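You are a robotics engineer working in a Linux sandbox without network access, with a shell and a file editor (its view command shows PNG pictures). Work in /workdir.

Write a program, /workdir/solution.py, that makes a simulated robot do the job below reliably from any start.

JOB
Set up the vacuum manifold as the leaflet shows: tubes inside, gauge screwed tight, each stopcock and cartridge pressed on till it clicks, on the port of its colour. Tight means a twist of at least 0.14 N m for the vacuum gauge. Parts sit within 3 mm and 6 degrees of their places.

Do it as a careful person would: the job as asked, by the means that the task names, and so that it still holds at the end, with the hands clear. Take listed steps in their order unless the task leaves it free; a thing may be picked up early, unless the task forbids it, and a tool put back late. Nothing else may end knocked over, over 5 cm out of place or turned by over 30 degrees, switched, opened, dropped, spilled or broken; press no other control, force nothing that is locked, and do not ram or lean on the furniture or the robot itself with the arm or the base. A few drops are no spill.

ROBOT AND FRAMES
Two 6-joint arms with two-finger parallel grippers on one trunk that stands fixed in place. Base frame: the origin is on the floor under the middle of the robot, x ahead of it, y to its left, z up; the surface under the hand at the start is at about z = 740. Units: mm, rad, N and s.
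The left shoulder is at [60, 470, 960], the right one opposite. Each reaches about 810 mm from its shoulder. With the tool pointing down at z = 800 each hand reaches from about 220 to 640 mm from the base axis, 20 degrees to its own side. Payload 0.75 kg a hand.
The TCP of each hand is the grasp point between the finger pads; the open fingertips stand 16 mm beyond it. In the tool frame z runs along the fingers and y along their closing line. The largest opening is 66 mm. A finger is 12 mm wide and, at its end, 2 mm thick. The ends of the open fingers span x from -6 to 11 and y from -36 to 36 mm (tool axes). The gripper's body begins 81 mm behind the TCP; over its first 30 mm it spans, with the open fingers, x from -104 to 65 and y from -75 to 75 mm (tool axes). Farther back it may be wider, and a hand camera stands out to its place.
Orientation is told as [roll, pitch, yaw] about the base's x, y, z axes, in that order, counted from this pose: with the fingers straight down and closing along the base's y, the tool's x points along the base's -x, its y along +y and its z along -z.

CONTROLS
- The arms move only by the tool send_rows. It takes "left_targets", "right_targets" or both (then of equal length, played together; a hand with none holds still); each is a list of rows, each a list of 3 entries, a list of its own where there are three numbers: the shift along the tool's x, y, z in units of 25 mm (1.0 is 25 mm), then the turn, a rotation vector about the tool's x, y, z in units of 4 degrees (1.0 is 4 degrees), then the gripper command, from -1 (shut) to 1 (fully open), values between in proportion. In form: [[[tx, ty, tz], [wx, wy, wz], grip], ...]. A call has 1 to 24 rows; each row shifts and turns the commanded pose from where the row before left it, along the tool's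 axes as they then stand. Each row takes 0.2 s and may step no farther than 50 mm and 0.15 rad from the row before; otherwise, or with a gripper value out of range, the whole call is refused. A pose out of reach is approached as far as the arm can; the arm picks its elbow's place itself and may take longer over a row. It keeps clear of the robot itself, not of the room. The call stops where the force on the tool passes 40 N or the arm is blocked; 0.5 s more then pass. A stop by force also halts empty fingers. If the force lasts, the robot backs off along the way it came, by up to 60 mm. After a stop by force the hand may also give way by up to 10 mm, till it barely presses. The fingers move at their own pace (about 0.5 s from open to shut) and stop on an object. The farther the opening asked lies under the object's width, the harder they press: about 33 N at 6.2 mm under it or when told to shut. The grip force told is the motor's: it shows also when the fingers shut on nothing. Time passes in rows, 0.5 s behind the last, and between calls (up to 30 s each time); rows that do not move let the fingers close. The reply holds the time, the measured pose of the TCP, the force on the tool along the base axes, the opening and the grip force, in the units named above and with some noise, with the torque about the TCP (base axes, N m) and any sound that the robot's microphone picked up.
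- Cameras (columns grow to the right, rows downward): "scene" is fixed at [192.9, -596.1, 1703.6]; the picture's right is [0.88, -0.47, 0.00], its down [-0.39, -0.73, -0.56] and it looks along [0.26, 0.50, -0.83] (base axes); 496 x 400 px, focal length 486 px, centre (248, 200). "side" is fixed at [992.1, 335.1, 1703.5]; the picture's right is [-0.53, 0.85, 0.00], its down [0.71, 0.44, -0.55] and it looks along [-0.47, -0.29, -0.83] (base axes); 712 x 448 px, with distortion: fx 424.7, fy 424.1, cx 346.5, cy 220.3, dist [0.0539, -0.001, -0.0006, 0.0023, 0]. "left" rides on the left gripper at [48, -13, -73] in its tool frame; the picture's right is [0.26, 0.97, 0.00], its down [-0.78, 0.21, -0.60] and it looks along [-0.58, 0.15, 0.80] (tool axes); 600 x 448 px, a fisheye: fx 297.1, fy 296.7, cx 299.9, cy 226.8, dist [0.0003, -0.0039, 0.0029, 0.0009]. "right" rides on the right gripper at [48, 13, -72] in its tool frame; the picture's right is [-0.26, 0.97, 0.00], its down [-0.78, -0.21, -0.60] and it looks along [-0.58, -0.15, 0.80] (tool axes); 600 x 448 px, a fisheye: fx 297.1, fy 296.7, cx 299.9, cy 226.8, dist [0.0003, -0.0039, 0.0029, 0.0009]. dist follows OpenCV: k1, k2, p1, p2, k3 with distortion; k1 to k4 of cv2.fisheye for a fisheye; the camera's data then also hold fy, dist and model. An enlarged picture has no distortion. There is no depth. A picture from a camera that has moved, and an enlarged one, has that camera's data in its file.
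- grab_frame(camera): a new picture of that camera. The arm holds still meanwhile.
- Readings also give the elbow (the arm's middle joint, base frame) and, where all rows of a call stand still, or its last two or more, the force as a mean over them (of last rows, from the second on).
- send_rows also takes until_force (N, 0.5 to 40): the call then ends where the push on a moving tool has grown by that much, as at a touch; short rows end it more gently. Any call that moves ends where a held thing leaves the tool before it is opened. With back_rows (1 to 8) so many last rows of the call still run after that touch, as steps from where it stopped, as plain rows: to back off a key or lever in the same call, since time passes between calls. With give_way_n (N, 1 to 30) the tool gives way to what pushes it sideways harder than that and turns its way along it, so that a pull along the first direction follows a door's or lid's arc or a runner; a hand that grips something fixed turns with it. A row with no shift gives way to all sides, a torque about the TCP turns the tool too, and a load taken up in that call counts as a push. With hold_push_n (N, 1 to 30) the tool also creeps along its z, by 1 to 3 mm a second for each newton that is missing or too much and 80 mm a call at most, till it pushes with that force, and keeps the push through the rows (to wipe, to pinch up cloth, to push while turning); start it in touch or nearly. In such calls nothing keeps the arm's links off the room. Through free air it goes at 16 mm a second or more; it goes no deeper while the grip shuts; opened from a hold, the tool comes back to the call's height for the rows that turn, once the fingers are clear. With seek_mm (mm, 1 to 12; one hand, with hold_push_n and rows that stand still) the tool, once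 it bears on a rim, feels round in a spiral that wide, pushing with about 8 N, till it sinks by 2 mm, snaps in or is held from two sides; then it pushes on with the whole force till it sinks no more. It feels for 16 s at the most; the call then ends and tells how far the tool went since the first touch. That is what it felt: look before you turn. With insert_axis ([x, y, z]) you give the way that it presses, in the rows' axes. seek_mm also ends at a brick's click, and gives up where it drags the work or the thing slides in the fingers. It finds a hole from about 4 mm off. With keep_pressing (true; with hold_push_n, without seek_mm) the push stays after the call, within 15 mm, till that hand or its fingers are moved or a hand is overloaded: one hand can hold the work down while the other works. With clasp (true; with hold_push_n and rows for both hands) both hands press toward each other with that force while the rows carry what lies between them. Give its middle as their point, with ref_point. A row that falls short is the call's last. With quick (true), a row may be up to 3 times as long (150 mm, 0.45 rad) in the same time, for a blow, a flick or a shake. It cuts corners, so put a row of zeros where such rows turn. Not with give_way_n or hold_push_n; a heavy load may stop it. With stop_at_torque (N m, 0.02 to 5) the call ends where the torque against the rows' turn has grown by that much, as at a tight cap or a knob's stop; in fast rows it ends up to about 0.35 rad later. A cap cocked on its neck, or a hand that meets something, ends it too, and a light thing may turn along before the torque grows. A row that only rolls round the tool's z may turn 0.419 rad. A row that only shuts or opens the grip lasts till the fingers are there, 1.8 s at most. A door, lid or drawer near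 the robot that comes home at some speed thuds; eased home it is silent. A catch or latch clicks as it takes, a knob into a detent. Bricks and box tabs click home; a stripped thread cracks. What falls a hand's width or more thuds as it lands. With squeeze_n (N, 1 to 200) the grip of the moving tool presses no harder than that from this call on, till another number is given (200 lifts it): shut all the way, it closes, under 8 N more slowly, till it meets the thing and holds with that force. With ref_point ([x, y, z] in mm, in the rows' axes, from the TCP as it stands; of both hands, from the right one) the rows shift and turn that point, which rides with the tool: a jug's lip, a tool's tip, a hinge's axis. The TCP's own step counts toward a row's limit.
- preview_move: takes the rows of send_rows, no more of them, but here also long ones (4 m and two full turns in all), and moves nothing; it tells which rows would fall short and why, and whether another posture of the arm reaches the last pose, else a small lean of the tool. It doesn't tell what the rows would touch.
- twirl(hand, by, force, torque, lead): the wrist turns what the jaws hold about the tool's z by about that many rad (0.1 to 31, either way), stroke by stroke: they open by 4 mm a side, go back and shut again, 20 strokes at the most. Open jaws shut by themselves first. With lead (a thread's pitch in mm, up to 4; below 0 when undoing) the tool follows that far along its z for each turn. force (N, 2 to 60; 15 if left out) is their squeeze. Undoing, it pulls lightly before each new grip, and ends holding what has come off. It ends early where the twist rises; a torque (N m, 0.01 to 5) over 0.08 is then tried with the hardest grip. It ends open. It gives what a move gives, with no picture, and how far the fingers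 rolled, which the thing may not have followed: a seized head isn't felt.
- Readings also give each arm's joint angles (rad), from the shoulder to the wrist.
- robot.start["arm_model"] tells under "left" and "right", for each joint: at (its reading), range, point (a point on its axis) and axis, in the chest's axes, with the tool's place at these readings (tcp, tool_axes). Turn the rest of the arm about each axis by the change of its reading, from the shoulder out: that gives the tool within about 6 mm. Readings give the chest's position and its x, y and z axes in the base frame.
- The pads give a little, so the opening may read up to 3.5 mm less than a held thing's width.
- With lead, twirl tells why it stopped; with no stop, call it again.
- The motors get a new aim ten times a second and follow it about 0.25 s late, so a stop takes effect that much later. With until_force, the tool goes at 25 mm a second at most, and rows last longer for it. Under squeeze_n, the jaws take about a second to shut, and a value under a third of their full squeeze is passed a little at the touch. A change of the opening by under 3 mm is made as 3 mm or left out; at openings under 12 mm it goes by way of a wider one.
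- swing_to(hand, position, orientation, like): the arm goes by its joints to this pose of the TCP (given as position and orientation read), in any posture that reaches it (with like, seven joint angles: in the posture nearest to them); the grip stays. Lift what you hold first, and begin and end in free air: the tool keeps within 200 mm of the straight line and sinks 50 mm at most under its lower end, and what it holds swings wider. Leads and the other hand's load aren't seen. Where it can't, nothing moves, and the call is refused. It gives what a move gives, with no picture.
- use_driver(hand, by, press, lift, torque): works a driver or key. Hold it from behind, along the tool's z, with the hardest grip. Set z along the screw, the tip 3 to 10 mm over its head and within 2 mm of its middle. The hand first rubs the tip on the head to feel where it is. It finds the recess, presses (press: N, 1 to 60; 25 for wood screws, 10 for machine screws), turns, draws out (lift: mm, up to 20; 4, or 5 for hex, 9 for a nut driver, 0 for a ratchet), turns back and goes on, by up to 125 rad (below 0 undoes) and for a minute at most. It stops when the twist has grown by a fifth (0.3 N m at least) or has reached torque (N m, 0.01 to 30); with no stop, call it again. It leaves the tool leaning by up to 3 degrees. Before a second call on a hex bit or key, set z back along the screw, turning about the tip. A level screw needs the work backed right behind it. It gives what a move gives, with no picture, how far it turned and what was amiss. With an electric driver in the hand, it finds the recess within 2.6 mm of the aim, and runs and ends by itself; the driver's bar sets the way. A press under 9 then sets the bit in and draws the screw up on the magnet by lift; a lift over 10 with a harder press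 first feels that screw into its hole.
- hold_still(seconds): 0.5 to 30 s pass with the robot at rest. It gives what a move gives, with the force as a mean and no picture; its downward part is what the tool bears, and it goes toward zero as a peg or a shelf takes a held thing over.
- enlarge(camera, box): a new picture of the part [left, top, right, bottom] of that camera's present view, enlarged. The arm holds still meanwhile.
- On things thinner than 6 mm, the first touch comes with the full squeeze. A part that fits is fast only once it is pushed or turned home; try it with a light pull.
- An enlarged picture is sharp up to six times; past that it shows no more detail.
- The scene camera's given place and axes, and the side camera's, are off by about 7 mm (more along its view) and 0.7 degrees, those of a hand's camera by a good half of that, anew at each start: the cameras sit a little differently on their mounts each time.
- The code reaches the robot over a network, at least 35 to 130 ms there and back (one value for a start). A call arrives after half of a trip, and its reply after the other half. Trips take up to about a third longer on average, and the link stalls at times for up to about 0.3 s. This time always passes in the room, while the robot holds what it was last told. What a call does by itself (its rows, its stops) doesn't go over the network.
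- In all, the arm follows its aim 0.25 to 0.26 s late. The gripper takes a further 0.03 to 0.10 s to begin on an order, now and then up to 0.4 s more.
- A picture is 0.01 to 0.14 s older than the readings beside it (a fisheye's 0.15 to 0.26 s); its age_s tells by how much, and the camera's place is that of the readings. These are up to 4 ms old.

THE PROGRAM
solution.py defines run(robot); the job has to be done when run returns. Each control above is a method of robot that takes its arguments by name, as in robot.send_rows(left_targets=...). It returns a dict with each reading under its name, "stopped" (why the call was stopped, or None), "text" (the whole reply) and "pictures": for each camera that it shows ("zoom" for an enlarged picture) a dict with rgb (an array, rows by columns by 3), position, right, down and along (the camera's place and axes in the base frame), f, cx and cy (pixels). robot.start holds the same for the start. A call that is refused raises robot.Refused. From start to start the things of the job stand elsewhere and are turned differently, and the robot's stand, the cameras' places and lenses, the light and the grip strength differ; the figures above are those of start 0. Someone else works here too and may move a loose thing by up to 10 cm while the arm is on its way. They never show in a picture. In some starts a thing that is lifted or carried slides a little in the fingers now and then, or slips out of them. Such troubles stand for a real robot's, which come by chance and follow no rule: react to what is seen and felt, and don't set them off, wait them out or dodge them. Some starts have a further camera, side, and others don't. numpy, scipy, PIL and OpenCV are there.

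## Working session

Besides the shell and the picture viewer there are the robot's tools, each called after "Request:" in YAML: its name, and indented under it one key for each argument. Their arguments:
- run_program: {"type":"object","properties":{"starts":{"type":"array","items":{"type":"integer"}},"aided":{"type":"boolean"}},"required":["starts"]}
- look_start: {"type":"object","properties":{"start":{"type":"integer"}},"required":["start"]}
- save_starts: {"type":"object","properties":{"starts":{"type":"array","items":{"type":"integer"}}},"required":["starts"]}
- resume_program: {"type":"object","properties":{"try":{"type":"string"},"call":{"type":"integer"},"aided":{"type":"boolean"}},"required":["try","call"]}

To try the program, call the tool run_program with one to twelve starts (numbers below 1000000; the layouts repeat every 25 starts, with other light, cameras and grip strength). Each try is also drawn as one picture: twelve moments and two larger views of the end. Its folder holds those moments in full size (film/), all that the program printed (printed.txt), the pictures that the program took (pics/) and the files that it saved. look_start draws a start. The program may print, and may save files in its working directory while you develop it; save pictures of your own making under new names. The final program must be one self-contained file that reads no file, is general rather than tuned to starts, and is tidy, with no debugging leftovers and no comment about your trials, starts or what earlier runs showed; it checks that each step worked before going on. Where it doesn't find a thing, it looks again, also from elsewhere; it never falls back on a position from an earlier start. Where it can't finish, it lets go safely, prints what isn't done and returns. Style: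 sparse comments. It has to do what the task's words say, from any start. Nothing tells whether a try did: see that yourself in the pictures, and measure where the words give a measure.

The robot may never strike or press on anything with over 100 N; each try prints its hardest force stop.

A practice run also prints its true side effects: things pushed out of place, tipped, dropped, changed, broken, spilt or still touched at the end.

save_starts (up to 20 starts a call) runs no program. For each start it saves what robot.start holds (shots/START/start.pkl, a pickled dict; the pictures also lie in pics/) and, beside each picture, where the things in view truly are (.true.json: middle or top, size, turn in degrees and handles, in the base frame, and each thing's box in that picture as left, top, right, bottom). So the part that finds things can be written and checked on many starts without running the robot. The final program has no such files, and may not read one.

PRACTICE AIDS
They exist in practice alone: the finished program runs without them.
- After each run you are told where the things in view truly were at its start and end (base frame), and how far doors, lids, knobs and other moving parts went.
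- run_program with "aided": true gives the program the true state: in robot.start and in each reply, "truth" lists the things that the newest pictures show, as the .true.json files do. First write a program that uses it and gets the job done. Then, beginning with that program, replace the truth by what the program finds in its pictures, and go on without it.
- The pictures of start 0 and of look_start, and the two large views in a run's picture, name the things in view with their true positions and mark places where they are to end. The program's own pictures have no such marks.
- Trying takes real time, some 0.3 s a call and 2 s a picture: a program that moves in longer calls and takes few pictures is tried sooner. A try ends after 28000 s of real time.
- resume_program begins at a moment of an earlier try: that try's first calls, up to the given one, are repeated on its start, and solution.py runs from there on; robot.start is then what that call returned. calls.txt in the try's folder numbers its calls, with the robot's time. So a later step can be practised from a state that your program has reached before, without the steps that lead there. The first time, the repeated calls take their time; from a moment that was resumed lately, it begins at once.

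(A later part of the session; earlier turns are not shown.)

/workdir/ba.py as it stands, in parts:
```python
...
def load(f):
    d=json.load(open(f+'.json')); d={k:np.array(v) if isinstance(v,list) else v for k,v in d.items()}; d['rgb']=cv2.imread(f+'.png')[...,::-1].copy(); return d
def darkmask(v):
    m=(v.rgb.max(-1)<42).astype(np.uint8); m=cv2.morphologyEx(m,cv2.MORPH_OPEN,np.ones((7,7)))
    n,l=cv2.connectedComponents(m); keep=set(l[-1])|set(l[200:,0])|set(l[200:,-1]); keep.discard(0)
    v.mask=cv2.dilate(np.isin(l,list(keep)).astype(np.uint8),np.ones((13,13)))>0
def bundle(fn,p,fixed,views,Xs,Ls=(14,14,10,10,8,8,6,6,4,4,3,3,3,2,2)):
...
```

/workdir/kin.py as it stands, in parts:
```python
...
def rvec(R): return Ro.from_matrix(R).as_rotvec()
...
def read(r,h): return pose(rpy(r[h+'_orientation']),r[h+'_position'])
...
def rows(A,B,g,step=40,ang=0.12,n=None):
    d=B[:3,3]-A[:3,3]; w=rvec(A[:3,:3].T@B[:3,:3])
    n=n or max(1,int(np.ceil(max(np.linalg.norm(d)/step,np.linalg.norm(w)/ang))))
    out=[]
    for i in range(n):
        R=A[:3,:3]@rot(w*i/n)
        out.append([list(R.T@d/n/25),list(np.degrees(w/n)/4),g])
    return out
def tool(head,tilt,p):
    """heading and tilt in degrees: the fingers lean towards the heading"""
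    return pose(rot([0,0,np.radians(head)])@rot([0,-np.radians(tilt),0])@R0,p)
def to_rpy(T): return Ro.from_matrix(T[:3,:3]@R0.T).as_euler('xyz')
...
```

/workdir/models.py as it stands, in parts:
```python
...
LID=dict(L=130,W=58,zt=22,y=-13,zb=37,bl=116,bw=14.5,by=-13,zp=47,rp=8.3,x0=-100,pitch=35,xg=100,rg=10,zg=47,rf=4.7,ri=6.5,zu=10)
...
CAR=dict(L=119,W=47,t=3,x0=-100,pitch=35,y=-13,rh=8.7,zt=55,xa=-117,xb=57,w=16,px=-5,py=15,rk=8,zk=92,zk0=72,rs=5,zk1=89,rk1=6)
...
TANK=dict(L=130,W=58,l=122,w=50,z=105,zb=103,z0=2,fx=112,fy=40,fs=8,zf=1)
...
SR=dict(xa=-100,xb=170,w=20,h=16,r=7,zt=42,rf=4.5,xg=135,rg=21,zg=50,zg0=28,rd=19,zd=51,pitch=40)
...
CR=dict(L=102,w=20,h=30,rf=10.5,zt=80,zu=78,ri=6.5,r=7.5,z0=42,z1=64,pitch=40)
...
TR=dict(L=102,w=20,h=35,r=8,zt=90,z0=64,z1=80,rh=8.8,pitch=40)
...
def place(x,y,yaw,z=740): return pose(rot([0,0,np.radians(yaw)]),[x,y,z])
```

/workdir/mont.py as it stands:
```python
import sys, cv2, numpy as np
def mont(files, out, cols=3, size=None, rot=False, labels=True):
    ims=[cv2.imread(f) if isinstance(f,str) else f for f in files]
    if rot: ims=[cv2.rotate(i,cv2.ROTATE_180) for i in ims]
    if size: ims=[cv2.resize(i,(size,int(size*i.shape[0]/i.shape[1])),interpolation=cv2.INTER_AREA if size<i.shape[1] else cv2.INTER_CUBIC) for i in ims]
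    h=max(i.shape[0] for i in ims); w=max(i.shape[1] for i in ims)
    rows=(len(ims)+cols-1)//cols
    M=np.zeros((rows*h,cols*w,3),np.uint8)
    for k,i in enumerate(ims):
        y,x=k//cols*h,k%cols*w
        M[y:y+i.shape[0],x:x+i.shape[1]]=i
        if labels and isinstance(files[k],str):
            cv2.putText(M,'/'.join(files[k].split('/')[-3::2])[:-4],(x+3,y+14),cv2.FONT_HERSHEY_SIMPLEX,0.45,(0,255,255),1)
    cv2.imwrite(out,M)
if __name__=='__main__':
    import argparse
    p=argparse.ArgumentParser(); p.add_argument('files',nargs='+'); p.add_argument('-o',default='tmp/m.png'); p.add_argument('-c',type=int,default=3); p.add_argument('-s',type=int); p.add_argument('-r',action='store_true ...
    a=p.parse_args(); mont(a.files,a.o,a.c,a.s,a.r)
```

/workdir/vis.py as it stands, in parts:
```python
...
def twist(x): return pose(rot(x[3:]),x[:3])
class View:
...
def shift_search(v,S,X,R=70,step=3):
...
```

View /workdir/tmp/a.png

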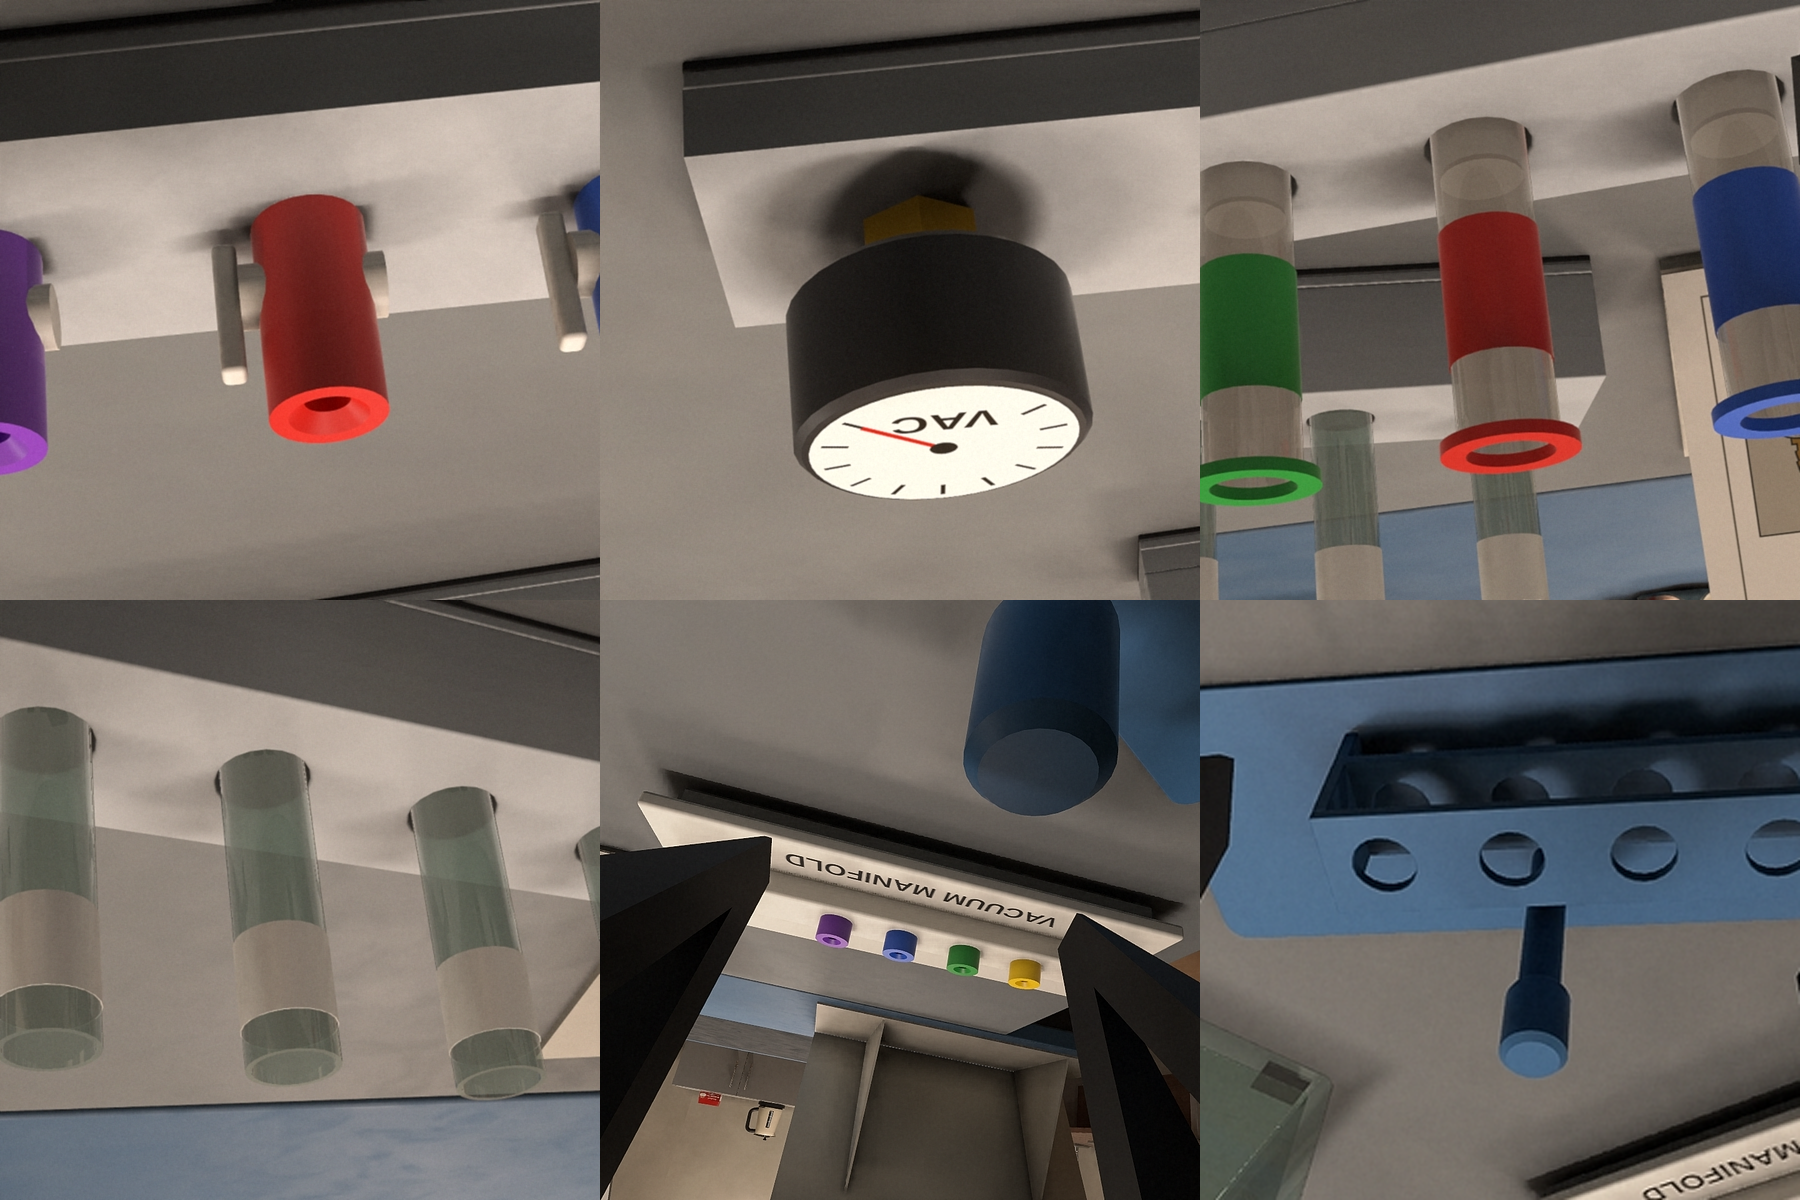

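```bash
cd /workdir; cat >> models.py <<'EOF'
LID.update(L=130,W=58,zt=21,y=-15,zb=36,bl=117.3,bw=14.7,by=-15.2,rp=8.4,rg=9.9,rf=4.6,ri=6.6,zu=17)
CAR.update(L=119,W=47,t=4,y=-15,rh=8.7,zt=51,px=0,py=18,rk=9,rs=6,rk1=6.5,zk0=70,zk1=89.5)
TANK.update(l=121.4,w=49.1,fx=110,fy=40,fs=10,zf=1.5)
SR.update(xa=-103,xb=167,w=22,h=16,xg=137,rg=20,zg0=30,rd=18,zd=50.4,zg=48.5)
CR.update(L=105,w=22,h=27.6,ri=6.7,r=7.85,z0=44,z1=65)
TR.update(L=105,w=22,h=32.5,z0=66.9,z1=83.2)
EOF
cat > t.py <<'EOF'
from ba import *
from scipy.optimize import least_squares
s,log=pickle.load(open('runs/006_start0/log.pkl','rb'))
init=pickle.load(open('tmp/init.pkl','rb'))
Ws=[place(621,362,-88),place(404,356,-118),place(463,67,-68),place(357,-212,-98),place(557,-203,-89),place(663,-336,-104)]
cfg=[(lid,LID,['pitch','zp','zu','W']),(carrier,CAR,['pitch','zk','zk0','zk1']),(tank,TANK,['L','z','z0','zb']),(srack,SR,['pitch','zt','zg']),(crack,CR,['pitch','zt']),(track,TR,['pitch','zt'])]
obs=[]
for k,(fn,p,fx) in enumerate(cfg):
    views=[];Xs=[];ids=[]
    for kk,i,X in init:
        if kk==k:
            v=View(log[i][3][1]); darkmask(v)
            X,_=shift_search(v,fn(p),inv(v.T)@Ws[k]); views.append(v); Xs.append(X); ids.append(i)
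    p,Xs=bundle(fn,p,fx,views,Xs,Ls=(6,6,4,4,3,3,2,2))
    for v,X,i in zip(views,Xs,ids): obs.append((log[i][0],k,X,v.T,log[i][2]))
pickle.dump((s,obs,Ws),open('tmp/obs.pkl','wb'))
EOF
python3 t.py; cat > t2.py <<'EOF'
from ba import *
from scipy.optimize import least_squares
s,obs,Ws=pickle.load(open('tmp/obs.pkl','rb'))
for h in ('left','right'):
    K=Kin(s,h); O=[o for o in obs if o[0]==h]
    Cs=[inv(read(o[4],h))@o[3] for o in O]
    print('cam in tool',np.mean([c[:3,3] for c in Cs],0),np.std([c[:3,3] for c in Cs],0), np.degrees(np.std([rvec(c[:3,:3]@Cs[0][:3,:3].T) for c in Cs],0)))
    for mode in ('E','Eq','Eqg'):
        def res(x,show=False):
            out=[]
            for (hh,k,X,Tc,r),C in zip(O,Cs):
                T=read(r,h); q=K.ik(T,np.array(r[h+'_joint angles'])[J]); F,Jm=K.fk(q,True)
                dq=np.zeros(6)
                if 'q' in mode: dq+=x[6:12]
                if 'g' in mode:
                    w=F[:3,3]-F[:3,2]*110
                    g=-(Jm[2]+np.cross(Jm[3:].T,w-F[:3,3])[:,2])/500
                    dq+=x[12:18]*g
                Tt=K.fk(q+dq)@twist(x[:6])@C
                o=x[18+3*(k%3):21+3*(k%3)]; W=Ws[k]@twist(np.r_[o[0],o[1],0,0,0,o[2]])
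                M=W@inv(X); e=np.r_[M[:3,3]-Tt[:3,3],np.degrees(rvec(M[:3,:3]@Tt[:3,:3].T))]
                if show: print('    ',k,e)
                out+=list(e*[1,1,1,4,4,4])
            return np.r_[out,x[:3]/10,x[3:18]/0.1,x[18:]/np.tile([.4,.4,.006],3)]
        x=least_squares(res,np.zeros(27),x_scale=np.r_[[1]*3,[.01]*15,[1,1,.01]*3]).x
        print(h,mode,'rms',np.sqrt(np.mean(res(x)[:6*len(O)]**2)).round(2),'E',x[:3],np.degrees(x[3:6]),'dq',np.degrees(x[6:12]),'g',np.degrees(x[12:18]))
        if mode!='Eq': res(x,True)
EOF
python3 t2.py
```

```text
L=129.93(0.05), W=58.00, zt=20.73(0.04), y=-15.21(0.04), zb=35.84(0.03), bl=117.35(0.09), bw=14.68(0.02), by=-15.80(0.04), zp=47.00, rp=8.37(0.01), x0=-100.11(0.06), pitch=35.00, xg=99.86(0.07), rg=9.86(0.03), zg=46.91(0.06), rf=4.61(0.02), ri=6.51(0.06), zu=17.00
   plate:1.00 bar:0.75 pt:0.93 pb:0.99 pf:0.89 ps:0.99 gt:0.94 gb:1.00 gi:0.90 :0.89
L=118.83(0.06), W=46.72(0.04), t=3.15(0.12), x0=-99.87(0.05), pitch=35.00, y=-15.16(0.05), rh=8.73(0.01), zt=49.58(0.06), xa=-116.82(0.07), xb=57.02(0.06), w=15.88(0.02), px=0.06(0.06), py=17.80(0.07), rk=8.88(0.03), zk=92.00, zk0=70.00, rs=5.89(0.03), zk1=89.50, rk1=6.98(0.03)
   base:0.96 top:0.83 posts:0.96 hole:0.99 cap:0.85 knob:1.00 stem:1.00
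L=130.00, W=57.99(0.06), l=121.28(0.05), w=49.08(0.05), z=105.00, zb=103.00, z0=2.00, fx=109.72(0.07), fy=39.86(0.06), fs=10.05(0.03), zf=1.79(0.13)
   out:0.98 in:0.97 post:0.13 foot:0.95
xa=-103.44(0.11), xb=167.33(0.11), w=21.98(0.02), h=15.83(0.02), r=6.85(0.01), zt=42.00, rf=4.50(0.57), xg=137.07(0.05), rg=19.86(0.03), zg=48.50, zg0=30.01(0.08), rd=18.09(0.03), zd=50.45(0.07), pitch=40.00
   top:0.97 bot:0.83 st:0.88 sb:0.85 dial:1.00 gb:0.82 ss:0.79 gs:1.00
L=105.03(0.05), w=22.03(0.02), h=27.60(0.03), rf=10.42(0.01), zt=80.00, zu=78.12(0.02), ri=6.60(0.02), r=7.73(0.01), z0=43.92(0.03), z1=65.88(0.03), pitch=40.00
   top:0.98 bot:1.00 :0.85 ft:0.91 fu:0.97 fi:0.90 b0:0.96 b1:0.87 bs:0.89
L=104.93(0.05), w=21.99(0.03), h=32.79(0.04), r=7.86(0.02), zt=90.00, z0=66.99(0.03), z1=83.47(0.03), rh=8.80(0.57), pitch=40.00
   top:1.00 bot:1.00 :0.94 tt:0.77 b0:0.78 b1:0.98 ts:0.62
cam in tool [ 48.55 -11.89 -71.64] [0.77 0.28 0.3 ] [0.06 0.02 0.04]
left E rms 0.84 E [ 1.65 -1.73 -1.53] [ 0.37  0.22 -2.07] dq [-0. -0. -0.  0. -0.  0.] g [-0. -0. -0. -0. -0. -0.]
     0 [-2.35 -0.16 -0.54  0.31 -0.32  0.  ]
     0 [-0.28 -0.06 -0.47  0.25 -0.06 -0.09]
     0 [-0.13 -1.07  0.03  0.33  0.06 -0.12]
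     0 [ 1.02 -1.84  0.8  -0.18 -0.09 -0.37]
     0 [-1.02 -0.2   0.61  0.22 -0.11 -0.09]
     1 [-1.28  0.07  0.28  0.17 -0.15  0.06]
     1 [ 0.15 -0.08 -0.    0.21  0.05  0.02]
     1 [ 0.1  -1.36  0.43  0.41  0.27  0.02]
     1 [-1.24 -1.1  -0.15  0.18 -0.38  0.04]
     2 [ 1.    0.03  0.92 -0.02  0.05  0.15]
     2 [ 0.41 -2.06 -0.31  0.22 -0.05 -0.08]
     2 [-0.19  1.7   0.47 -0.19 -0.13  0.09]
left Eq rms 0.57 E [ 2.06 -0.89 -0.25] [ 0.45  0.27 -1.13] dq [ 0.24 -0.14 -0.09 -0.3   0.19  1.13] g [ 0. -0.  0.  0.  0. -0.]
left Eqg rms 0.56 E [ 2.26 -0.92 -0.01] [ 0.45  0.32 -1.13] dq [ 0.23 -0.32  0.25 -0.31  0.21  1.13] g [ 0.    0.19 -0.65 -0.76 -1.91 -0.  ]
     0 [-1.43 -0.01 -0.78  0.11 -0.3  -0.06]
     0 [-0.52  0.29 -0.7  -0.02 -0.12 -0.06]
     0 [-0.53  0.16 -0.25 -0.01 -0.1  -0.06]
     0 [ 0.18 -0.59  0.8   0.11  0.18 -0.03]
     0 [-0.12 -0.35  0.65  0.08  0.   -0.1 ]
     1 [-0.49 -0.22  0.32  0.03 -0.04 -0.01]
     1 [ 0.   -0.1   0.08 -0.03  0.07  0.02]
     1 [ 0.11 -0.24  0.31  0.07  0.12  0.08]
     1 [-1.   -1.14 -0.14  0.16 -0.08  0.  ]
     2 [ 1.58 -0.09  0.64 -0.06  0.24  0.13]
     2 [ 0.19 -1.24 -0.53  0.07  0.07  0.05]
     2 [ 0.94  1.52  0.21 -0.18  0.1   0.02]
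cam in tool [ 48.27  12.79 -74.01] [0.41 0.42 0.14] [0.03 0.03 0.03]
right E rms 1.44 E [ 5.68  0.56 -5.55] [ 0.36 -0.11 -2.8 ] dq [ 0.  0.  0. -0.  0. -0.] g [-0. -0. -0.  0.  0.  0.]
     3 [ 1.24  1.21 -0.85  0.91 -0.71 -0.24]
     3 [ 1.19  1.21 -0.62  0.03 -0.12 -0.23]
     3 [-1.45 -1.1  -0.89 -0.79  0.39 -0.  ]
     3 [-0.7  -2.6   0.8  -0.18 -0.01  0.05]
     3 [-0.92 -1.53  0.68 -0.32 -0.52 -0.09]
     4 [ 0.04  2.36 -1.21  0.23 -0.67 -0.02]
     4 [-0.37  0.55 -0.35 -0.81  0.03 -0.1 ]
     4 [-2.62 -1.65  0.11 -0.43  0.26  0.12]
     5 [ 0.01  1.25  0.59  0.45 -0.5   0.32]
     5 [-0.95  0.25 -0.47 -0.66  0.22 -0.19]
right Eq rms 0.51 E [ 5.58  2.21 -6.23] [-0.23  0.03 -0.99] dq [ 0.28 -0.1   0.37 -0.55 -1.09 -0.99] g [ 0.  0. -0. -0. -0. -0.]
right Eqg rms 0.5 E [ 5.51  2.2  -6.26] [-0.21  0.   -0.99] dq [ 0.28 -0.04  0.46 -0.54 -1.06 -0.99] g [-0.   -0.06 -0.21  1.   -0.48  0.  ]
     3 [ 0.69 -0.66  0.17  0.07  0.04 -0.11]
     3 [ 1.26 -0.24  0.05  0.03  0.23 -0.11]
     3 [ 0.03 -0.06 -0.85  0.08  0.1  -0.01]
     3 [ 0.14 -0.32  0.64  0.2   0.32  0.12]
     3 [-0.71  0.55  0.42 -0.03 -0.13 -0.13]
     4 [-0.37  0.67 -0.7  -0.12 -0.24  0.01]
     4 [-0.4   0.32 -0.26 -0.08 -0.18 -0.01]
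     4 [-0.21 -0.03  0.11 -0.05 -0.05  0.17]
     5 [-0.09 -0.06  0.33  0.05 -0.01  0.05]
     5 [-0.69  0.14 -0.32 -0.07 -0.19 -0.09]
```

```bash
cd /workdir; cat > solution.py <<'EOF'
import numpy as np, sys, pickle, time
sys.path.insert(0,'/workdir')
from kin import *
def run(robot):
    log=[]; C={}
    def swing(h,T):
        r=robot.swing_to(hand=h,position=list(T[:3,3]),orientation=list(to_rpy(T))); C[h]=T; return r
    def go(Ts,g,step=20,**kw):
        n=max(len(rows(C[h],Ts[h],1,step=step,ang=step/300)) for h in Ts)
        r=robot.send_rows(**{h+'_targets':rows(C[h],Ts[h],g,n=n)+[[[0,0,0],[0,0,0],g]]*3 for h in Ts},**kw)
        C.update(Ts)
        for h in Ts: print(h,(read(r,h)-C[h])[:3,3].round(1),r[h+'_position'],r.get(h+'_mean force'),r[h+'_finger_gap'],r[h+'_grasp_force'],r['stopped'],r.get('sound'))
        return r
    def zoom(cam,P,half):
        p=robot.start['pictures'][cam]; d=np.array(P)-p['position']; z=d@p['along']
        u=p['cx']+p['f']*(d@p['right'])/z; v=p['cy']+p['f']*(d@p['down'])/z; b=half*p['f']/z
        return robot.enlarge(camera=cam,box=[int(u-b),int(v-b),int(u+b),int(v+b)])['pictures']['zoom']
    swing('left',tool(-90,0,[330,330,900])); swing('right',tool(0,0,[330,-60,960]))
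    for g in (1,0.3,-0.4,-1):
        r=go(dict(C),g)
        for h in C:
            log.append((h,r,robot.enlarge(camera=h,box=[120,70,480,430])['pictures']['zoom']))
    go(dict(C),1)
    swing('left',tool(-90,0,[330,330,1000]))
    swing('right',tool(0,0,[400,-80,1000]))
    swing('left',tool(-90,40,[380,150,1040]))
    for hd in (0,45,90):
        swing('right',tool(hd,0,[400,-80,1000]))
        for g in (1,-0.6):
            r=go(dict(C),g)
            log.append(('see',r,robot.enlarge(camera='left',box=[150,140,450,440])['pictures']['zoom']))
    swing('left',tool(-30,0,[350,250,1000]))
    go(dict(C),1)
    def ends(x,y,yaw,z):
        d=np.array([np.cos(np.radians(yaw)),np.sin(np.radians(yaw)),0]); c=np.array([x,y,z])
        return {'left':tool(yaw+90,0,c-125.5*d),'right':tool(yaw+90,20,c+125.5*d)}
    for h,T in ends(463,67,-68,920).items(): swing(h,T)
    go(ends(463,67,-68,920),1)
    go(ends(463,67,-68,830),1)
    zoom('side',[463,67,850],250)
    go(dict(C),-1)
    for z in (840,850,860,870): 
        go(ends(463,67,-68,z),-1)
    zoom('side',[463,67,850],250)
    go(ends(380,50,-62,870),-1,step=10)
    zoom('side',[400,67,850],250)
    go(ends(380,50,-62,830),-1,step=10)
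    go(dict(C),1)
    go(ends(380,50,-62,930),1)
    pickle.dump((robot.start,log),open('log.pkl','wb'))
EOF
```

```text
(no output)
```

Request:
run_program:
  starts: [0]

```text
start 0: the program ran to its end; ended at 57 s after 51 calls; force stops 0; side effects: none; picture: runs/007_start0/film.png
truly, at the start (base frame, mm): manifold tank middle [463.0, 67.0, 793.0], turned -68.0 degrees; tube carrier middle [404.0, 356.0, 786.0], turned -118.0 degrees; manifold lid middle [621.0, 362.0, 763.0], turned -88.0 degrees; collection tube middle [682.0, -258.0, 787.0], turned -104.0 degrees; collection tube middle [672.0, -297.0, 787.0], turned -104.0 degrees; collection tube middle [663.0, -336.0, 787.0], turned -104.0 degrees; collection tube middle [653.0, -375.0, 787.0], turned -104.0 degrees; collection tube middle [643.0, -414.0, 787.0], turned -104.0 degrees; red stopcock middle [357.0, -212.0, 764.0], turned -98.0 degrees; red cartridge middle [558.0, -243.0, 782.0], turned -89.0 degrees; yellow stopcock middle [346.0, -292.0, 764.0], turned -98.0 degrees; yellow cartridge middle [556.0, -123.0, 782.0], turned -89.0 degrees; green stopcock middle [368.0, -133.0, 764.0], turned -98.0 degrees; green cartridge middle [558.0, -283.0, 782.0], turned -89.0 degrees; blue stopcock middle [362.0, -173.0, 764.0], turned -98.0 degrees; blue cartridge middle [557.0, -203.0, 782.0], turned -89.0 degrees
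truly, at the end (base frame, mm): manifold tank middle [376.0, 51.0, 793.0], turned -62.0 degrees; tube carrier middle [404.0, 356.0, 786.0], turned -118.0 degrees; manifold lid middle [621.0, 362.0, 763.0], turned -88.0 degrees; collection tube middle [682.0, -258.0, 787.0], turned -104.0 degrees; collection tube middle [672.0, -297.0, 787.0], turned -104.0 degrees; collection tube middle [663.0, -336.0, 787.0], turned -104.0 degrees; collection tube middle [653.0, -375.0, 787.0], turned -104.0 degrees; collection tube middle [643.0, -414.0, 787.0], turned -104.0 degrees; red stopcock middle [357.0, -212.0, 764.0], turned -98.0 degrees; red cartridge middle [558.0, -243.0, 782.0], turned -89.0 degrees; yellow stopcock middle [346.0, -292.0, 764.0], turned -98.0 degrees; yellow cartridge middle [556.0, -123.0, 782.0], turned -89.0 degrees; green stopcock middle [368.0, -133.0, 764.0], turned -98.0 degrees; green cartridge middle [558.0, -283.0, 782.0], turned -89.0 degrees; blue stopcock middle [362.0, -173.0, 764.0], turned -98.0 degrees; blue cartridge middle [557.0, -203.0, 782.0], turned -89.0 degrees
0 0.1 None None
right [-0.1 -0.4 -8.6] [399.9, -80.4, 991.4] [0.5, 0.13, 2.0] 13.4 0.1 None None
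left [ 0.   0.9 -5.2] [380.0, 150.9, 1034.8] [-2.95, 1.73, 0.98] 65.9 0.0 None None
right [-0.3 -1.  -7.5] [399.7, -81.0, 992.5] [-12.22, -13.9, -5.51] 65.7 0.1 None None
left [-0.2  1.2 -5.5] [379.8, 151.2, 1034.5] [-4.93, 2.2, -0.93] 13.4 0.1 None None
right [-0.7 -0.6 -7.7] [399.3, -80.6, 992.3] [-3.73, -3.72, -0.08] 13.4 0.0 None None
left [  0.4   0.  -12.2] [350.4, 250.0, 987.8] [9.39, -7.06, 1.23] 65.9 0.1 None None
right [-0.3 -0.9 -7.9] [399.7, -80.9, 992.1] [-1.5, -2.11, 0.9] 65.3 0.0 None None
left [-2.3  2.9 -5.5] [413.7, 186.3, 914.5] [-8.06, 6.86, 0.43] 65.9 0.1 None None
right [-3.1 -1.  -9.7] [506.9, -50.4, 910.3] [-8.11, -7.83, 0.56] 65.3 0.1 None None
left [-0.2  1.5 -1.8] [415.8, 184.9, 828.2] [2.3, -1.21, 4.65] 65.9 0.1 None None
right [-2.  -0.5 -4.2] [508.0, -49.9, 825.8] [2.26, 2.73, 4.57] 65.3 0.1 None None
left [-0.3  1.5 -2.7] [415.7, 184.9, 827.3] [2.35, -0.96, 5.95] 8.0 33.7 None None
right [-1.  -3.7 -7.1] [509.0, -53.1, 822.9] [-0.97, -1.22, 5.8] 8.0 33.2 None None
left [ -3.4   0.2 -12.4] [412.6, 183.6, 827.6] [-1.36, -0.48, -7.61] 8.0 33.4 None None
right [ -1.9  -3.8 -16.7] [508.1, -53.2, 823.3] [-4.93, -5.47, -3.45] 8.0 33.2 None None
left [ -8.3   1.3 -21.8] [407.7, 184.7, 828.2] [-3.42, -0.27, -12.19] 8.2 33.4 None None
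right [ -7.4  -2.6 -26.2] [502.6, -52.0, 823.8] [-8.97, -7.43, -7.63] 8.0 33.1 None None
left [-11.6   2.  -29.2] [404.4, 185.4, 830.8] [-1.35, -3.1, -16.28] 8.2 32.9 None None
right [-11.5  -2.3 -35.1] [498.5, -51.7, 824.9] [-7.83, -5.1, -11.72] 8.0 32.5 None None
left [-12.    1.8 -34.6] [404.0, 185.2, 835.4] [0.71, -5.13, -19.06] 8.2 32.6 None None
right [-12.3  -2.3 -41.8] [497.7, -51.7, 828.2] [-4.47, -1.22, -13.55] 8.0 33.1 None None
left [ -7.4   2.4 -25.1] [313.7, 163.2, 844.9] [10.08, -16.62, -15.28] 8.0 33.1 None None
right [ -9.2  -2.9 -40.2] [429.7, -63.7, 829.8] [14.18, 20.8, -14.11] 8.4 33.2 None None
left [-4.7  2.  -2.2] [316.4, 162.8, 827.8] [-1.53, -0.52, 9.86] 8.0 33.3 None None
right [-4. -3. -7.] [434.9, -63.8, 823.0] [0.71, 2.08, 10.42] 8.0 33.3 None None
left [-4.9  1.9 -2.1] [316.2, 162.7, 827.9] [-1.0, 0.15, 0.2] 65.7 0.0 None None
right [-3.9 -3.2 -6.9] [435.0, -64.0, 823.1] [0.53, 0.02, 0.94] 65.7 0.0 None None
left [ -4.3   3.2 -18.1] [316.8, 164.0, 911.9] [0.04, -0.64, -6.67] 65.7 0.1 None None
right [ -4.2  -3.9 -30.6] [434.7, -64.7, 899.4] [-0.03, -0.05, -6.9] 65.7 0.1 None None
```

```bash
cd /workdir; tail -n 24 runs/007_start0/printed.txt; ls runs/007_start0/pics | tr '\n' ' '; python3 mont.py $(ls runs/007_start0/pics/*zoom.png) -c 5 -s 400 -o tmp/a.png
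```

```text
left [  0.4   0.  -12.2] [350.4, 250.0, 987.8] [9.39, -7.06, 1.23] 65.9 0.1 None None
right [-0.3 -0.9 -7.9] [399.7, -80.9, 992.1] [-1.5, -2.11, 0.9] 65.3 0.0 None None
left [-2.3  2.9 -5.5] [413.7, 186.3, 914.5] [-8.06, 6.86, 0.43] 65.9 0.1 None None
right [-3.1 -1.  -9.7] [506.9, -50.4, 910.3] [-8.11, -7.83, 0.56] 65.3 0.1 None None
left [-0.2  1.5 -1.8] [415.8, 184.9, 828.2] [2.3, -1.21, 4.65] 65.9 0.1 None None
right [-2.  -0.5 -4.2] [508.0, -49.9, 825.8] [2.26, 2.73, 4.57] 65.3 0.1 None None
left [-0.3  1.5 -2.7] [415.7, 184.9, 827.3] [2.35, -0.96, 5.95] 8.0 33.7 None None
right [-1.  -3.7 -7.1] [509.0, -53.1, 822.9] [-0.97, -1.22, 5.8] 8.0 33.2 None None
left [ -3.4   0.2 -12.4] [412.6, 183.6, 827.6] [-1.36, -0.48, -7.61] 8.0 33.4 None None
right [ -1.9  -3.8 -16.7] [508.1, -53.2, 823.3] [-4.93, -5.47, -3.45] 8.0 33.2 None None
left [ -8.3   1.3 -21.8] [407.7, 184.7, 828.2] [-3.42, -0.27, -12.19] 8.2 33.4 None None
right [ -7.4  -2.6 -26.2] [502.6, -52.0, 823.8] [-8.97, -7.43, -7.63] 8.0 33.1 None None
left [-11.6   2.  -29.2] [404.4, 185.4, 830.8] [-1.35, -3.1, -16.28] 8.2 32.9 None None
right [-11.5  -2.3 -35.1] [498.5, -51.7, 824.9] [-7.83, -5.1, -11.72] 8.0 32.5 None None
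left [-12.    1.8 -34.6] [404.0, 185.2, 835.4] [0.71, -5.13, -19.06] 8.2 32.6 None None
right [-12.3  -2.3 -41.8] [497.7, -51.7, 828.2] [-4.47, -1.22, -13.55] 8.0 33.1 None None
left [ -7.4   2.4 -25.1] [313.7, 163.2, 844.9] [10.08, -16.62, -15.28] 8.0 33.1 None None
right [ -9.2  -2.9 -40.2] [429.7, -63.7, 829.8] [14.18, 20.8, -14.11] 8.4 33.2 None None
left [-4.7  2.  -2.2] [316.4, 162.8, 827.8] [-1.53, -0.52, 9.86] 8.0 33.3 None None
right [-4. -3. -7.] [434.9, -63.8, 823.0] [0.71, 2.08, 10.42] 8.0 33.3 None None
left [-4.9  1.9 -2.1] [316.2, 162.7, 827.9] [-1.0, 0.15, 0.2] 65.7 0.0 None None
right [-3.9 -3.2 -6.9] [435.0, -64.0, 823.1] [0.53, 0.02, 0.94] 65.7 0.0 None None
left [ -4.3   3.2 -18.1] [316.8, 164.0, 911.9] [0.04, -0.64, -6.67] 65.7 0.1 None None
right [ -4.2  -3.9 -30.6] [434.7, -64.7, 899.4] [-0.03, -0.05, -6.9] 65.7 0.1 None None
000_left.json 000_left.png 000_right.json 000_right.png 000_scene.json 000_scene.png 000_side.json 000_side.png 005_zoom.json 005_zoom.png 006_zoom.json 006_zoom.png 008_zoom.json 008_zoom.png 009_zoom.json 009_zoom.png 011_zoom.json 011_zoom.png 012_zoom.json 012_zoom.png 014_zoom.json 014_zoom.png 015_zoom.json 015_zoom.png 024_zoom.json 024_zoom.png 026_zoom.json 026_zoom.png 030_zoom.json 030_zoom.png 032_zoom.json 032_zoom.png 036_zoom.json 036_zoom.png 038_zoom.json 038_zoom.png 047_zoom.json 047_zoom.png 054_zoom.json 054_zoom.png 056_zoom.json 056_zoom.png 
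```

View /workdir/tmp/a.png

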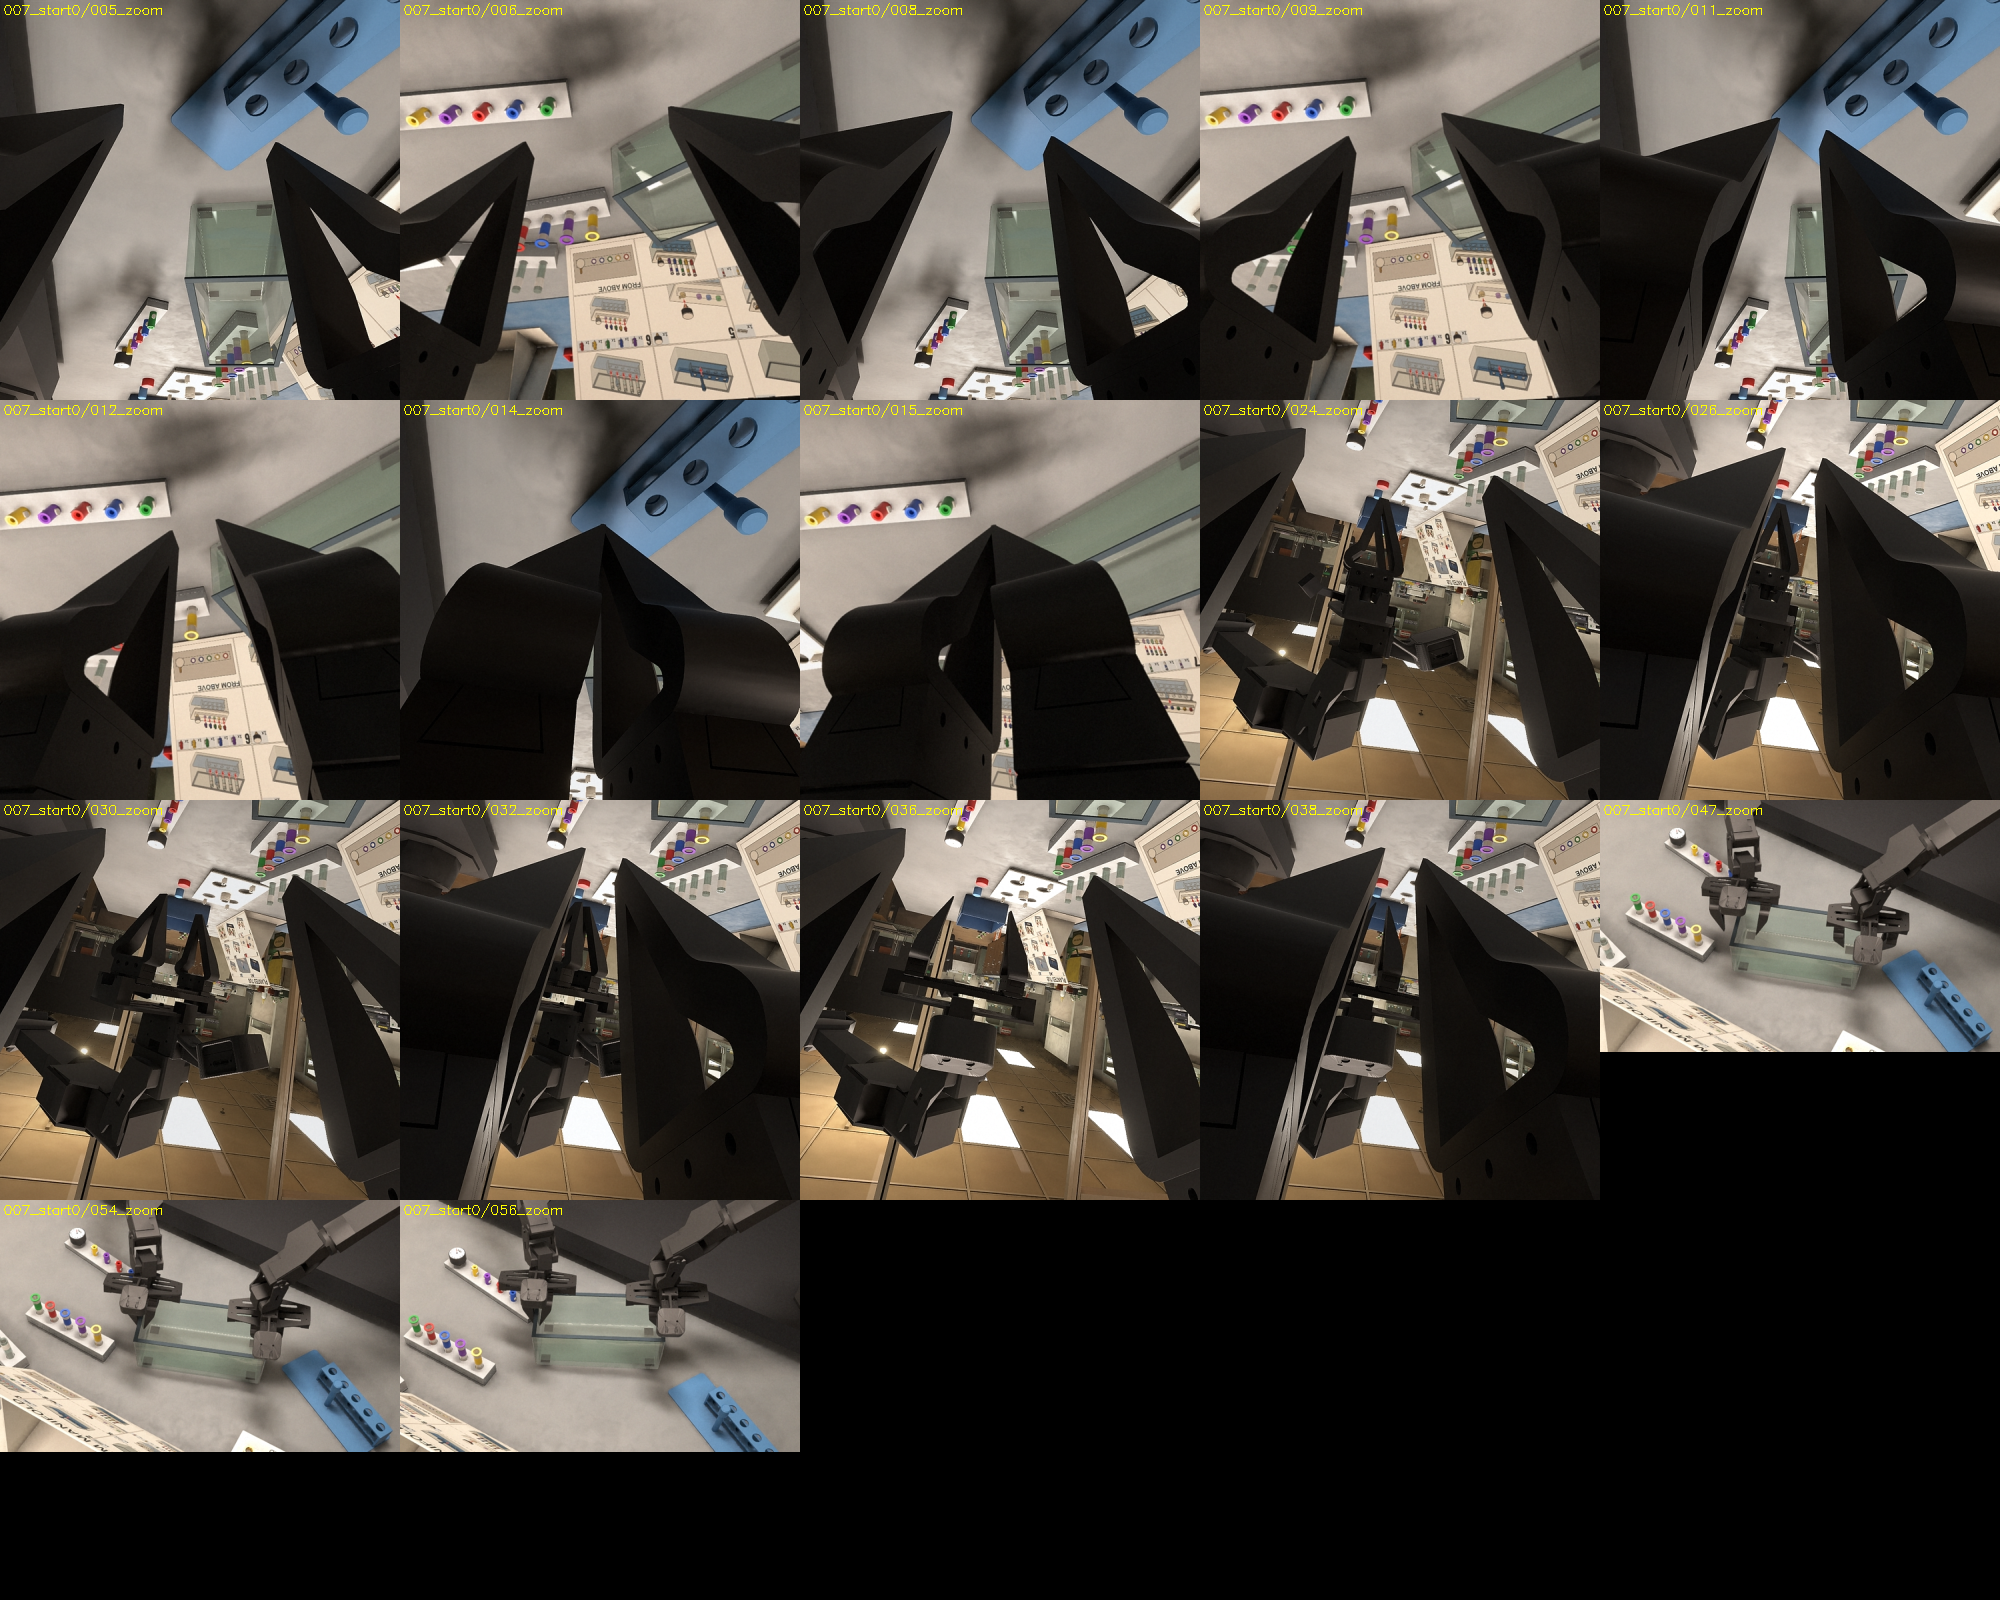

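```bash
cd /workdir; cat > t.py <<'EOF'
from ba import *
for st in range(13):
    d=pickle.load(open(f'shots/{st}/start.pkl','rb'))
    out=[]
    for h in ('left','right'):
        v=View(d['pictures'][h]); C=inv(read(d,h))@v.T
        out.append(f"{C[:3,3]} {np.degrees(rvec(C[:3,:3]))} f={v.f}")
    print(st,*out)
s,log=pickle.load(open('runs/007_start0/log.pkl','rb'))
for h,r,p in log[:8]:
    v=View(p); C=inv(read(r,h))@v.T; print(h,C[:3,3],r[h+'_finger_gap'],v.f,v.c)
g=lambda im:(255*(im/255.)**0.5).astype(np.uint8)[...,::-1].copy()
mont([g(log[i][2]['rgb']) for i in (0,2,1,3)],'tmp/a.png',cols=2,size=900)
mont([g(cv2.resize(log[i][2]['rgb'][100:500,50:450],(900,900),interpolation=cv2.INTER_CUBIC)) for i in (8,12)],'tmp/b.png',cols=2)
EOF
python3 t.py
```

```text
0 [ 47.46 -11.6  -71.63] [-31.09 -23.91  72.43] f=297.1 [ 48.84  12.53 -74.23] [-25.66 -33.36 100.79] f=297.1
1 [ 48.57 -13.54 -71.73] [-31.15 -24.03  72.52] f=297.1 [ 48.02  13.2  -73.47] [-25.65 -33.43 100.88] f=297.1
2 [ 49.45 -13.15 -71.78] [-31.21 -24.02  72.43] f=297.1 [ 47.92  12.5  -74.12] [-25.79 -33.29 100.75] f=297.1
3 [ 49.02 -12.04 -71.51] [-31.17 -23.97  72.31] f=297.1 [ 48.22  11.95 -74.19] [-25.73 -33.32 100.79] f=297.1
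4 [ 49.66 -13.19 -71.49] [-31.22 -23.91  72.36] f=297.1 [ 47.93  12.67 -74.24] [-25.68 -33.35 100.72] f=297.1
5 [ 48.85 -11.84 -71.56] [-31.17 -24.04  72.33] f=297.1 [ 48.49  12.   -73.61] [-25.74 -33.42 100.74] f=297.1
6 [ 47.99 -11.94 -71.92] [-31.14 -23.93  72.49] f=297.1 [ 48.92  12.58 -73.9 ] [-25.63 -33.35 100.78] f=297.1
7 [ 49.72 -12.24 -71.61] [-31.17 -24.    72.46] f=297.1 [ 47.82  12.38 -74.06] [-25.72 -33.3  100.79] f=297.1
8 [ 49.32 -12.98 -71.59] [-31.27 -23.87  72.42] f=297.1 [ 47.72  12.49 -73.93] [-25.73 -33.32 100.81] f=297.1
9 [ 49.57 -12.74 -71.41] [-31.16 -23.97  72.35] f=297.1 [ 47.69  12.75 -74.01] [-25.73 -33.42 100.72] f=297.1
10 [ 49.39 -12.64 -71.62] [-31.18 -23.94  72.32] f=297.1 [ 46.28  11.8  -72.13] [-25.68 -33.29 100.76] f=297.1
11 [ 48.67 -13.74 -71.73] [-31.24 -23.91  72.45] f=297.1 [ 47.99  13.1  -73.32] [-25.71 -33.32 100.83] f=297.1
12 [ 48.97 -13.65 -71.69] [-31.06 -24.02  72.46] f=297.1 [ 48.11  13.52 -73.74] [-25.56 -33.45 100.82] f=297.1
left [ 49.49 -12.03 -71.45] 65.9 348.6 [299.1 248.7]
right [ 48.79  12.41 -74.07] 65.9 348.6 [299.1 248.7]
left [ 49.47 -12.13 -71.45] 43.0 348.6 [299.1 248.7]
right [ 48.49  12.26 -74.09] 43.0 348.6 [299.1 248.7]
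left [ 49.57 -12.03 -71.45] 19.9 348.6 [299.1 248.7]
right [ 48.42  12.51 -74.12] 19.9 348.6 [299.1 248.7]
left [ 49.47 -12.13 -71.45] 0.0 348.6 [299.1 248.7]
right [ 48.42  12.41 -74.22] 0.0 348.6 [299.1 248.7]
```

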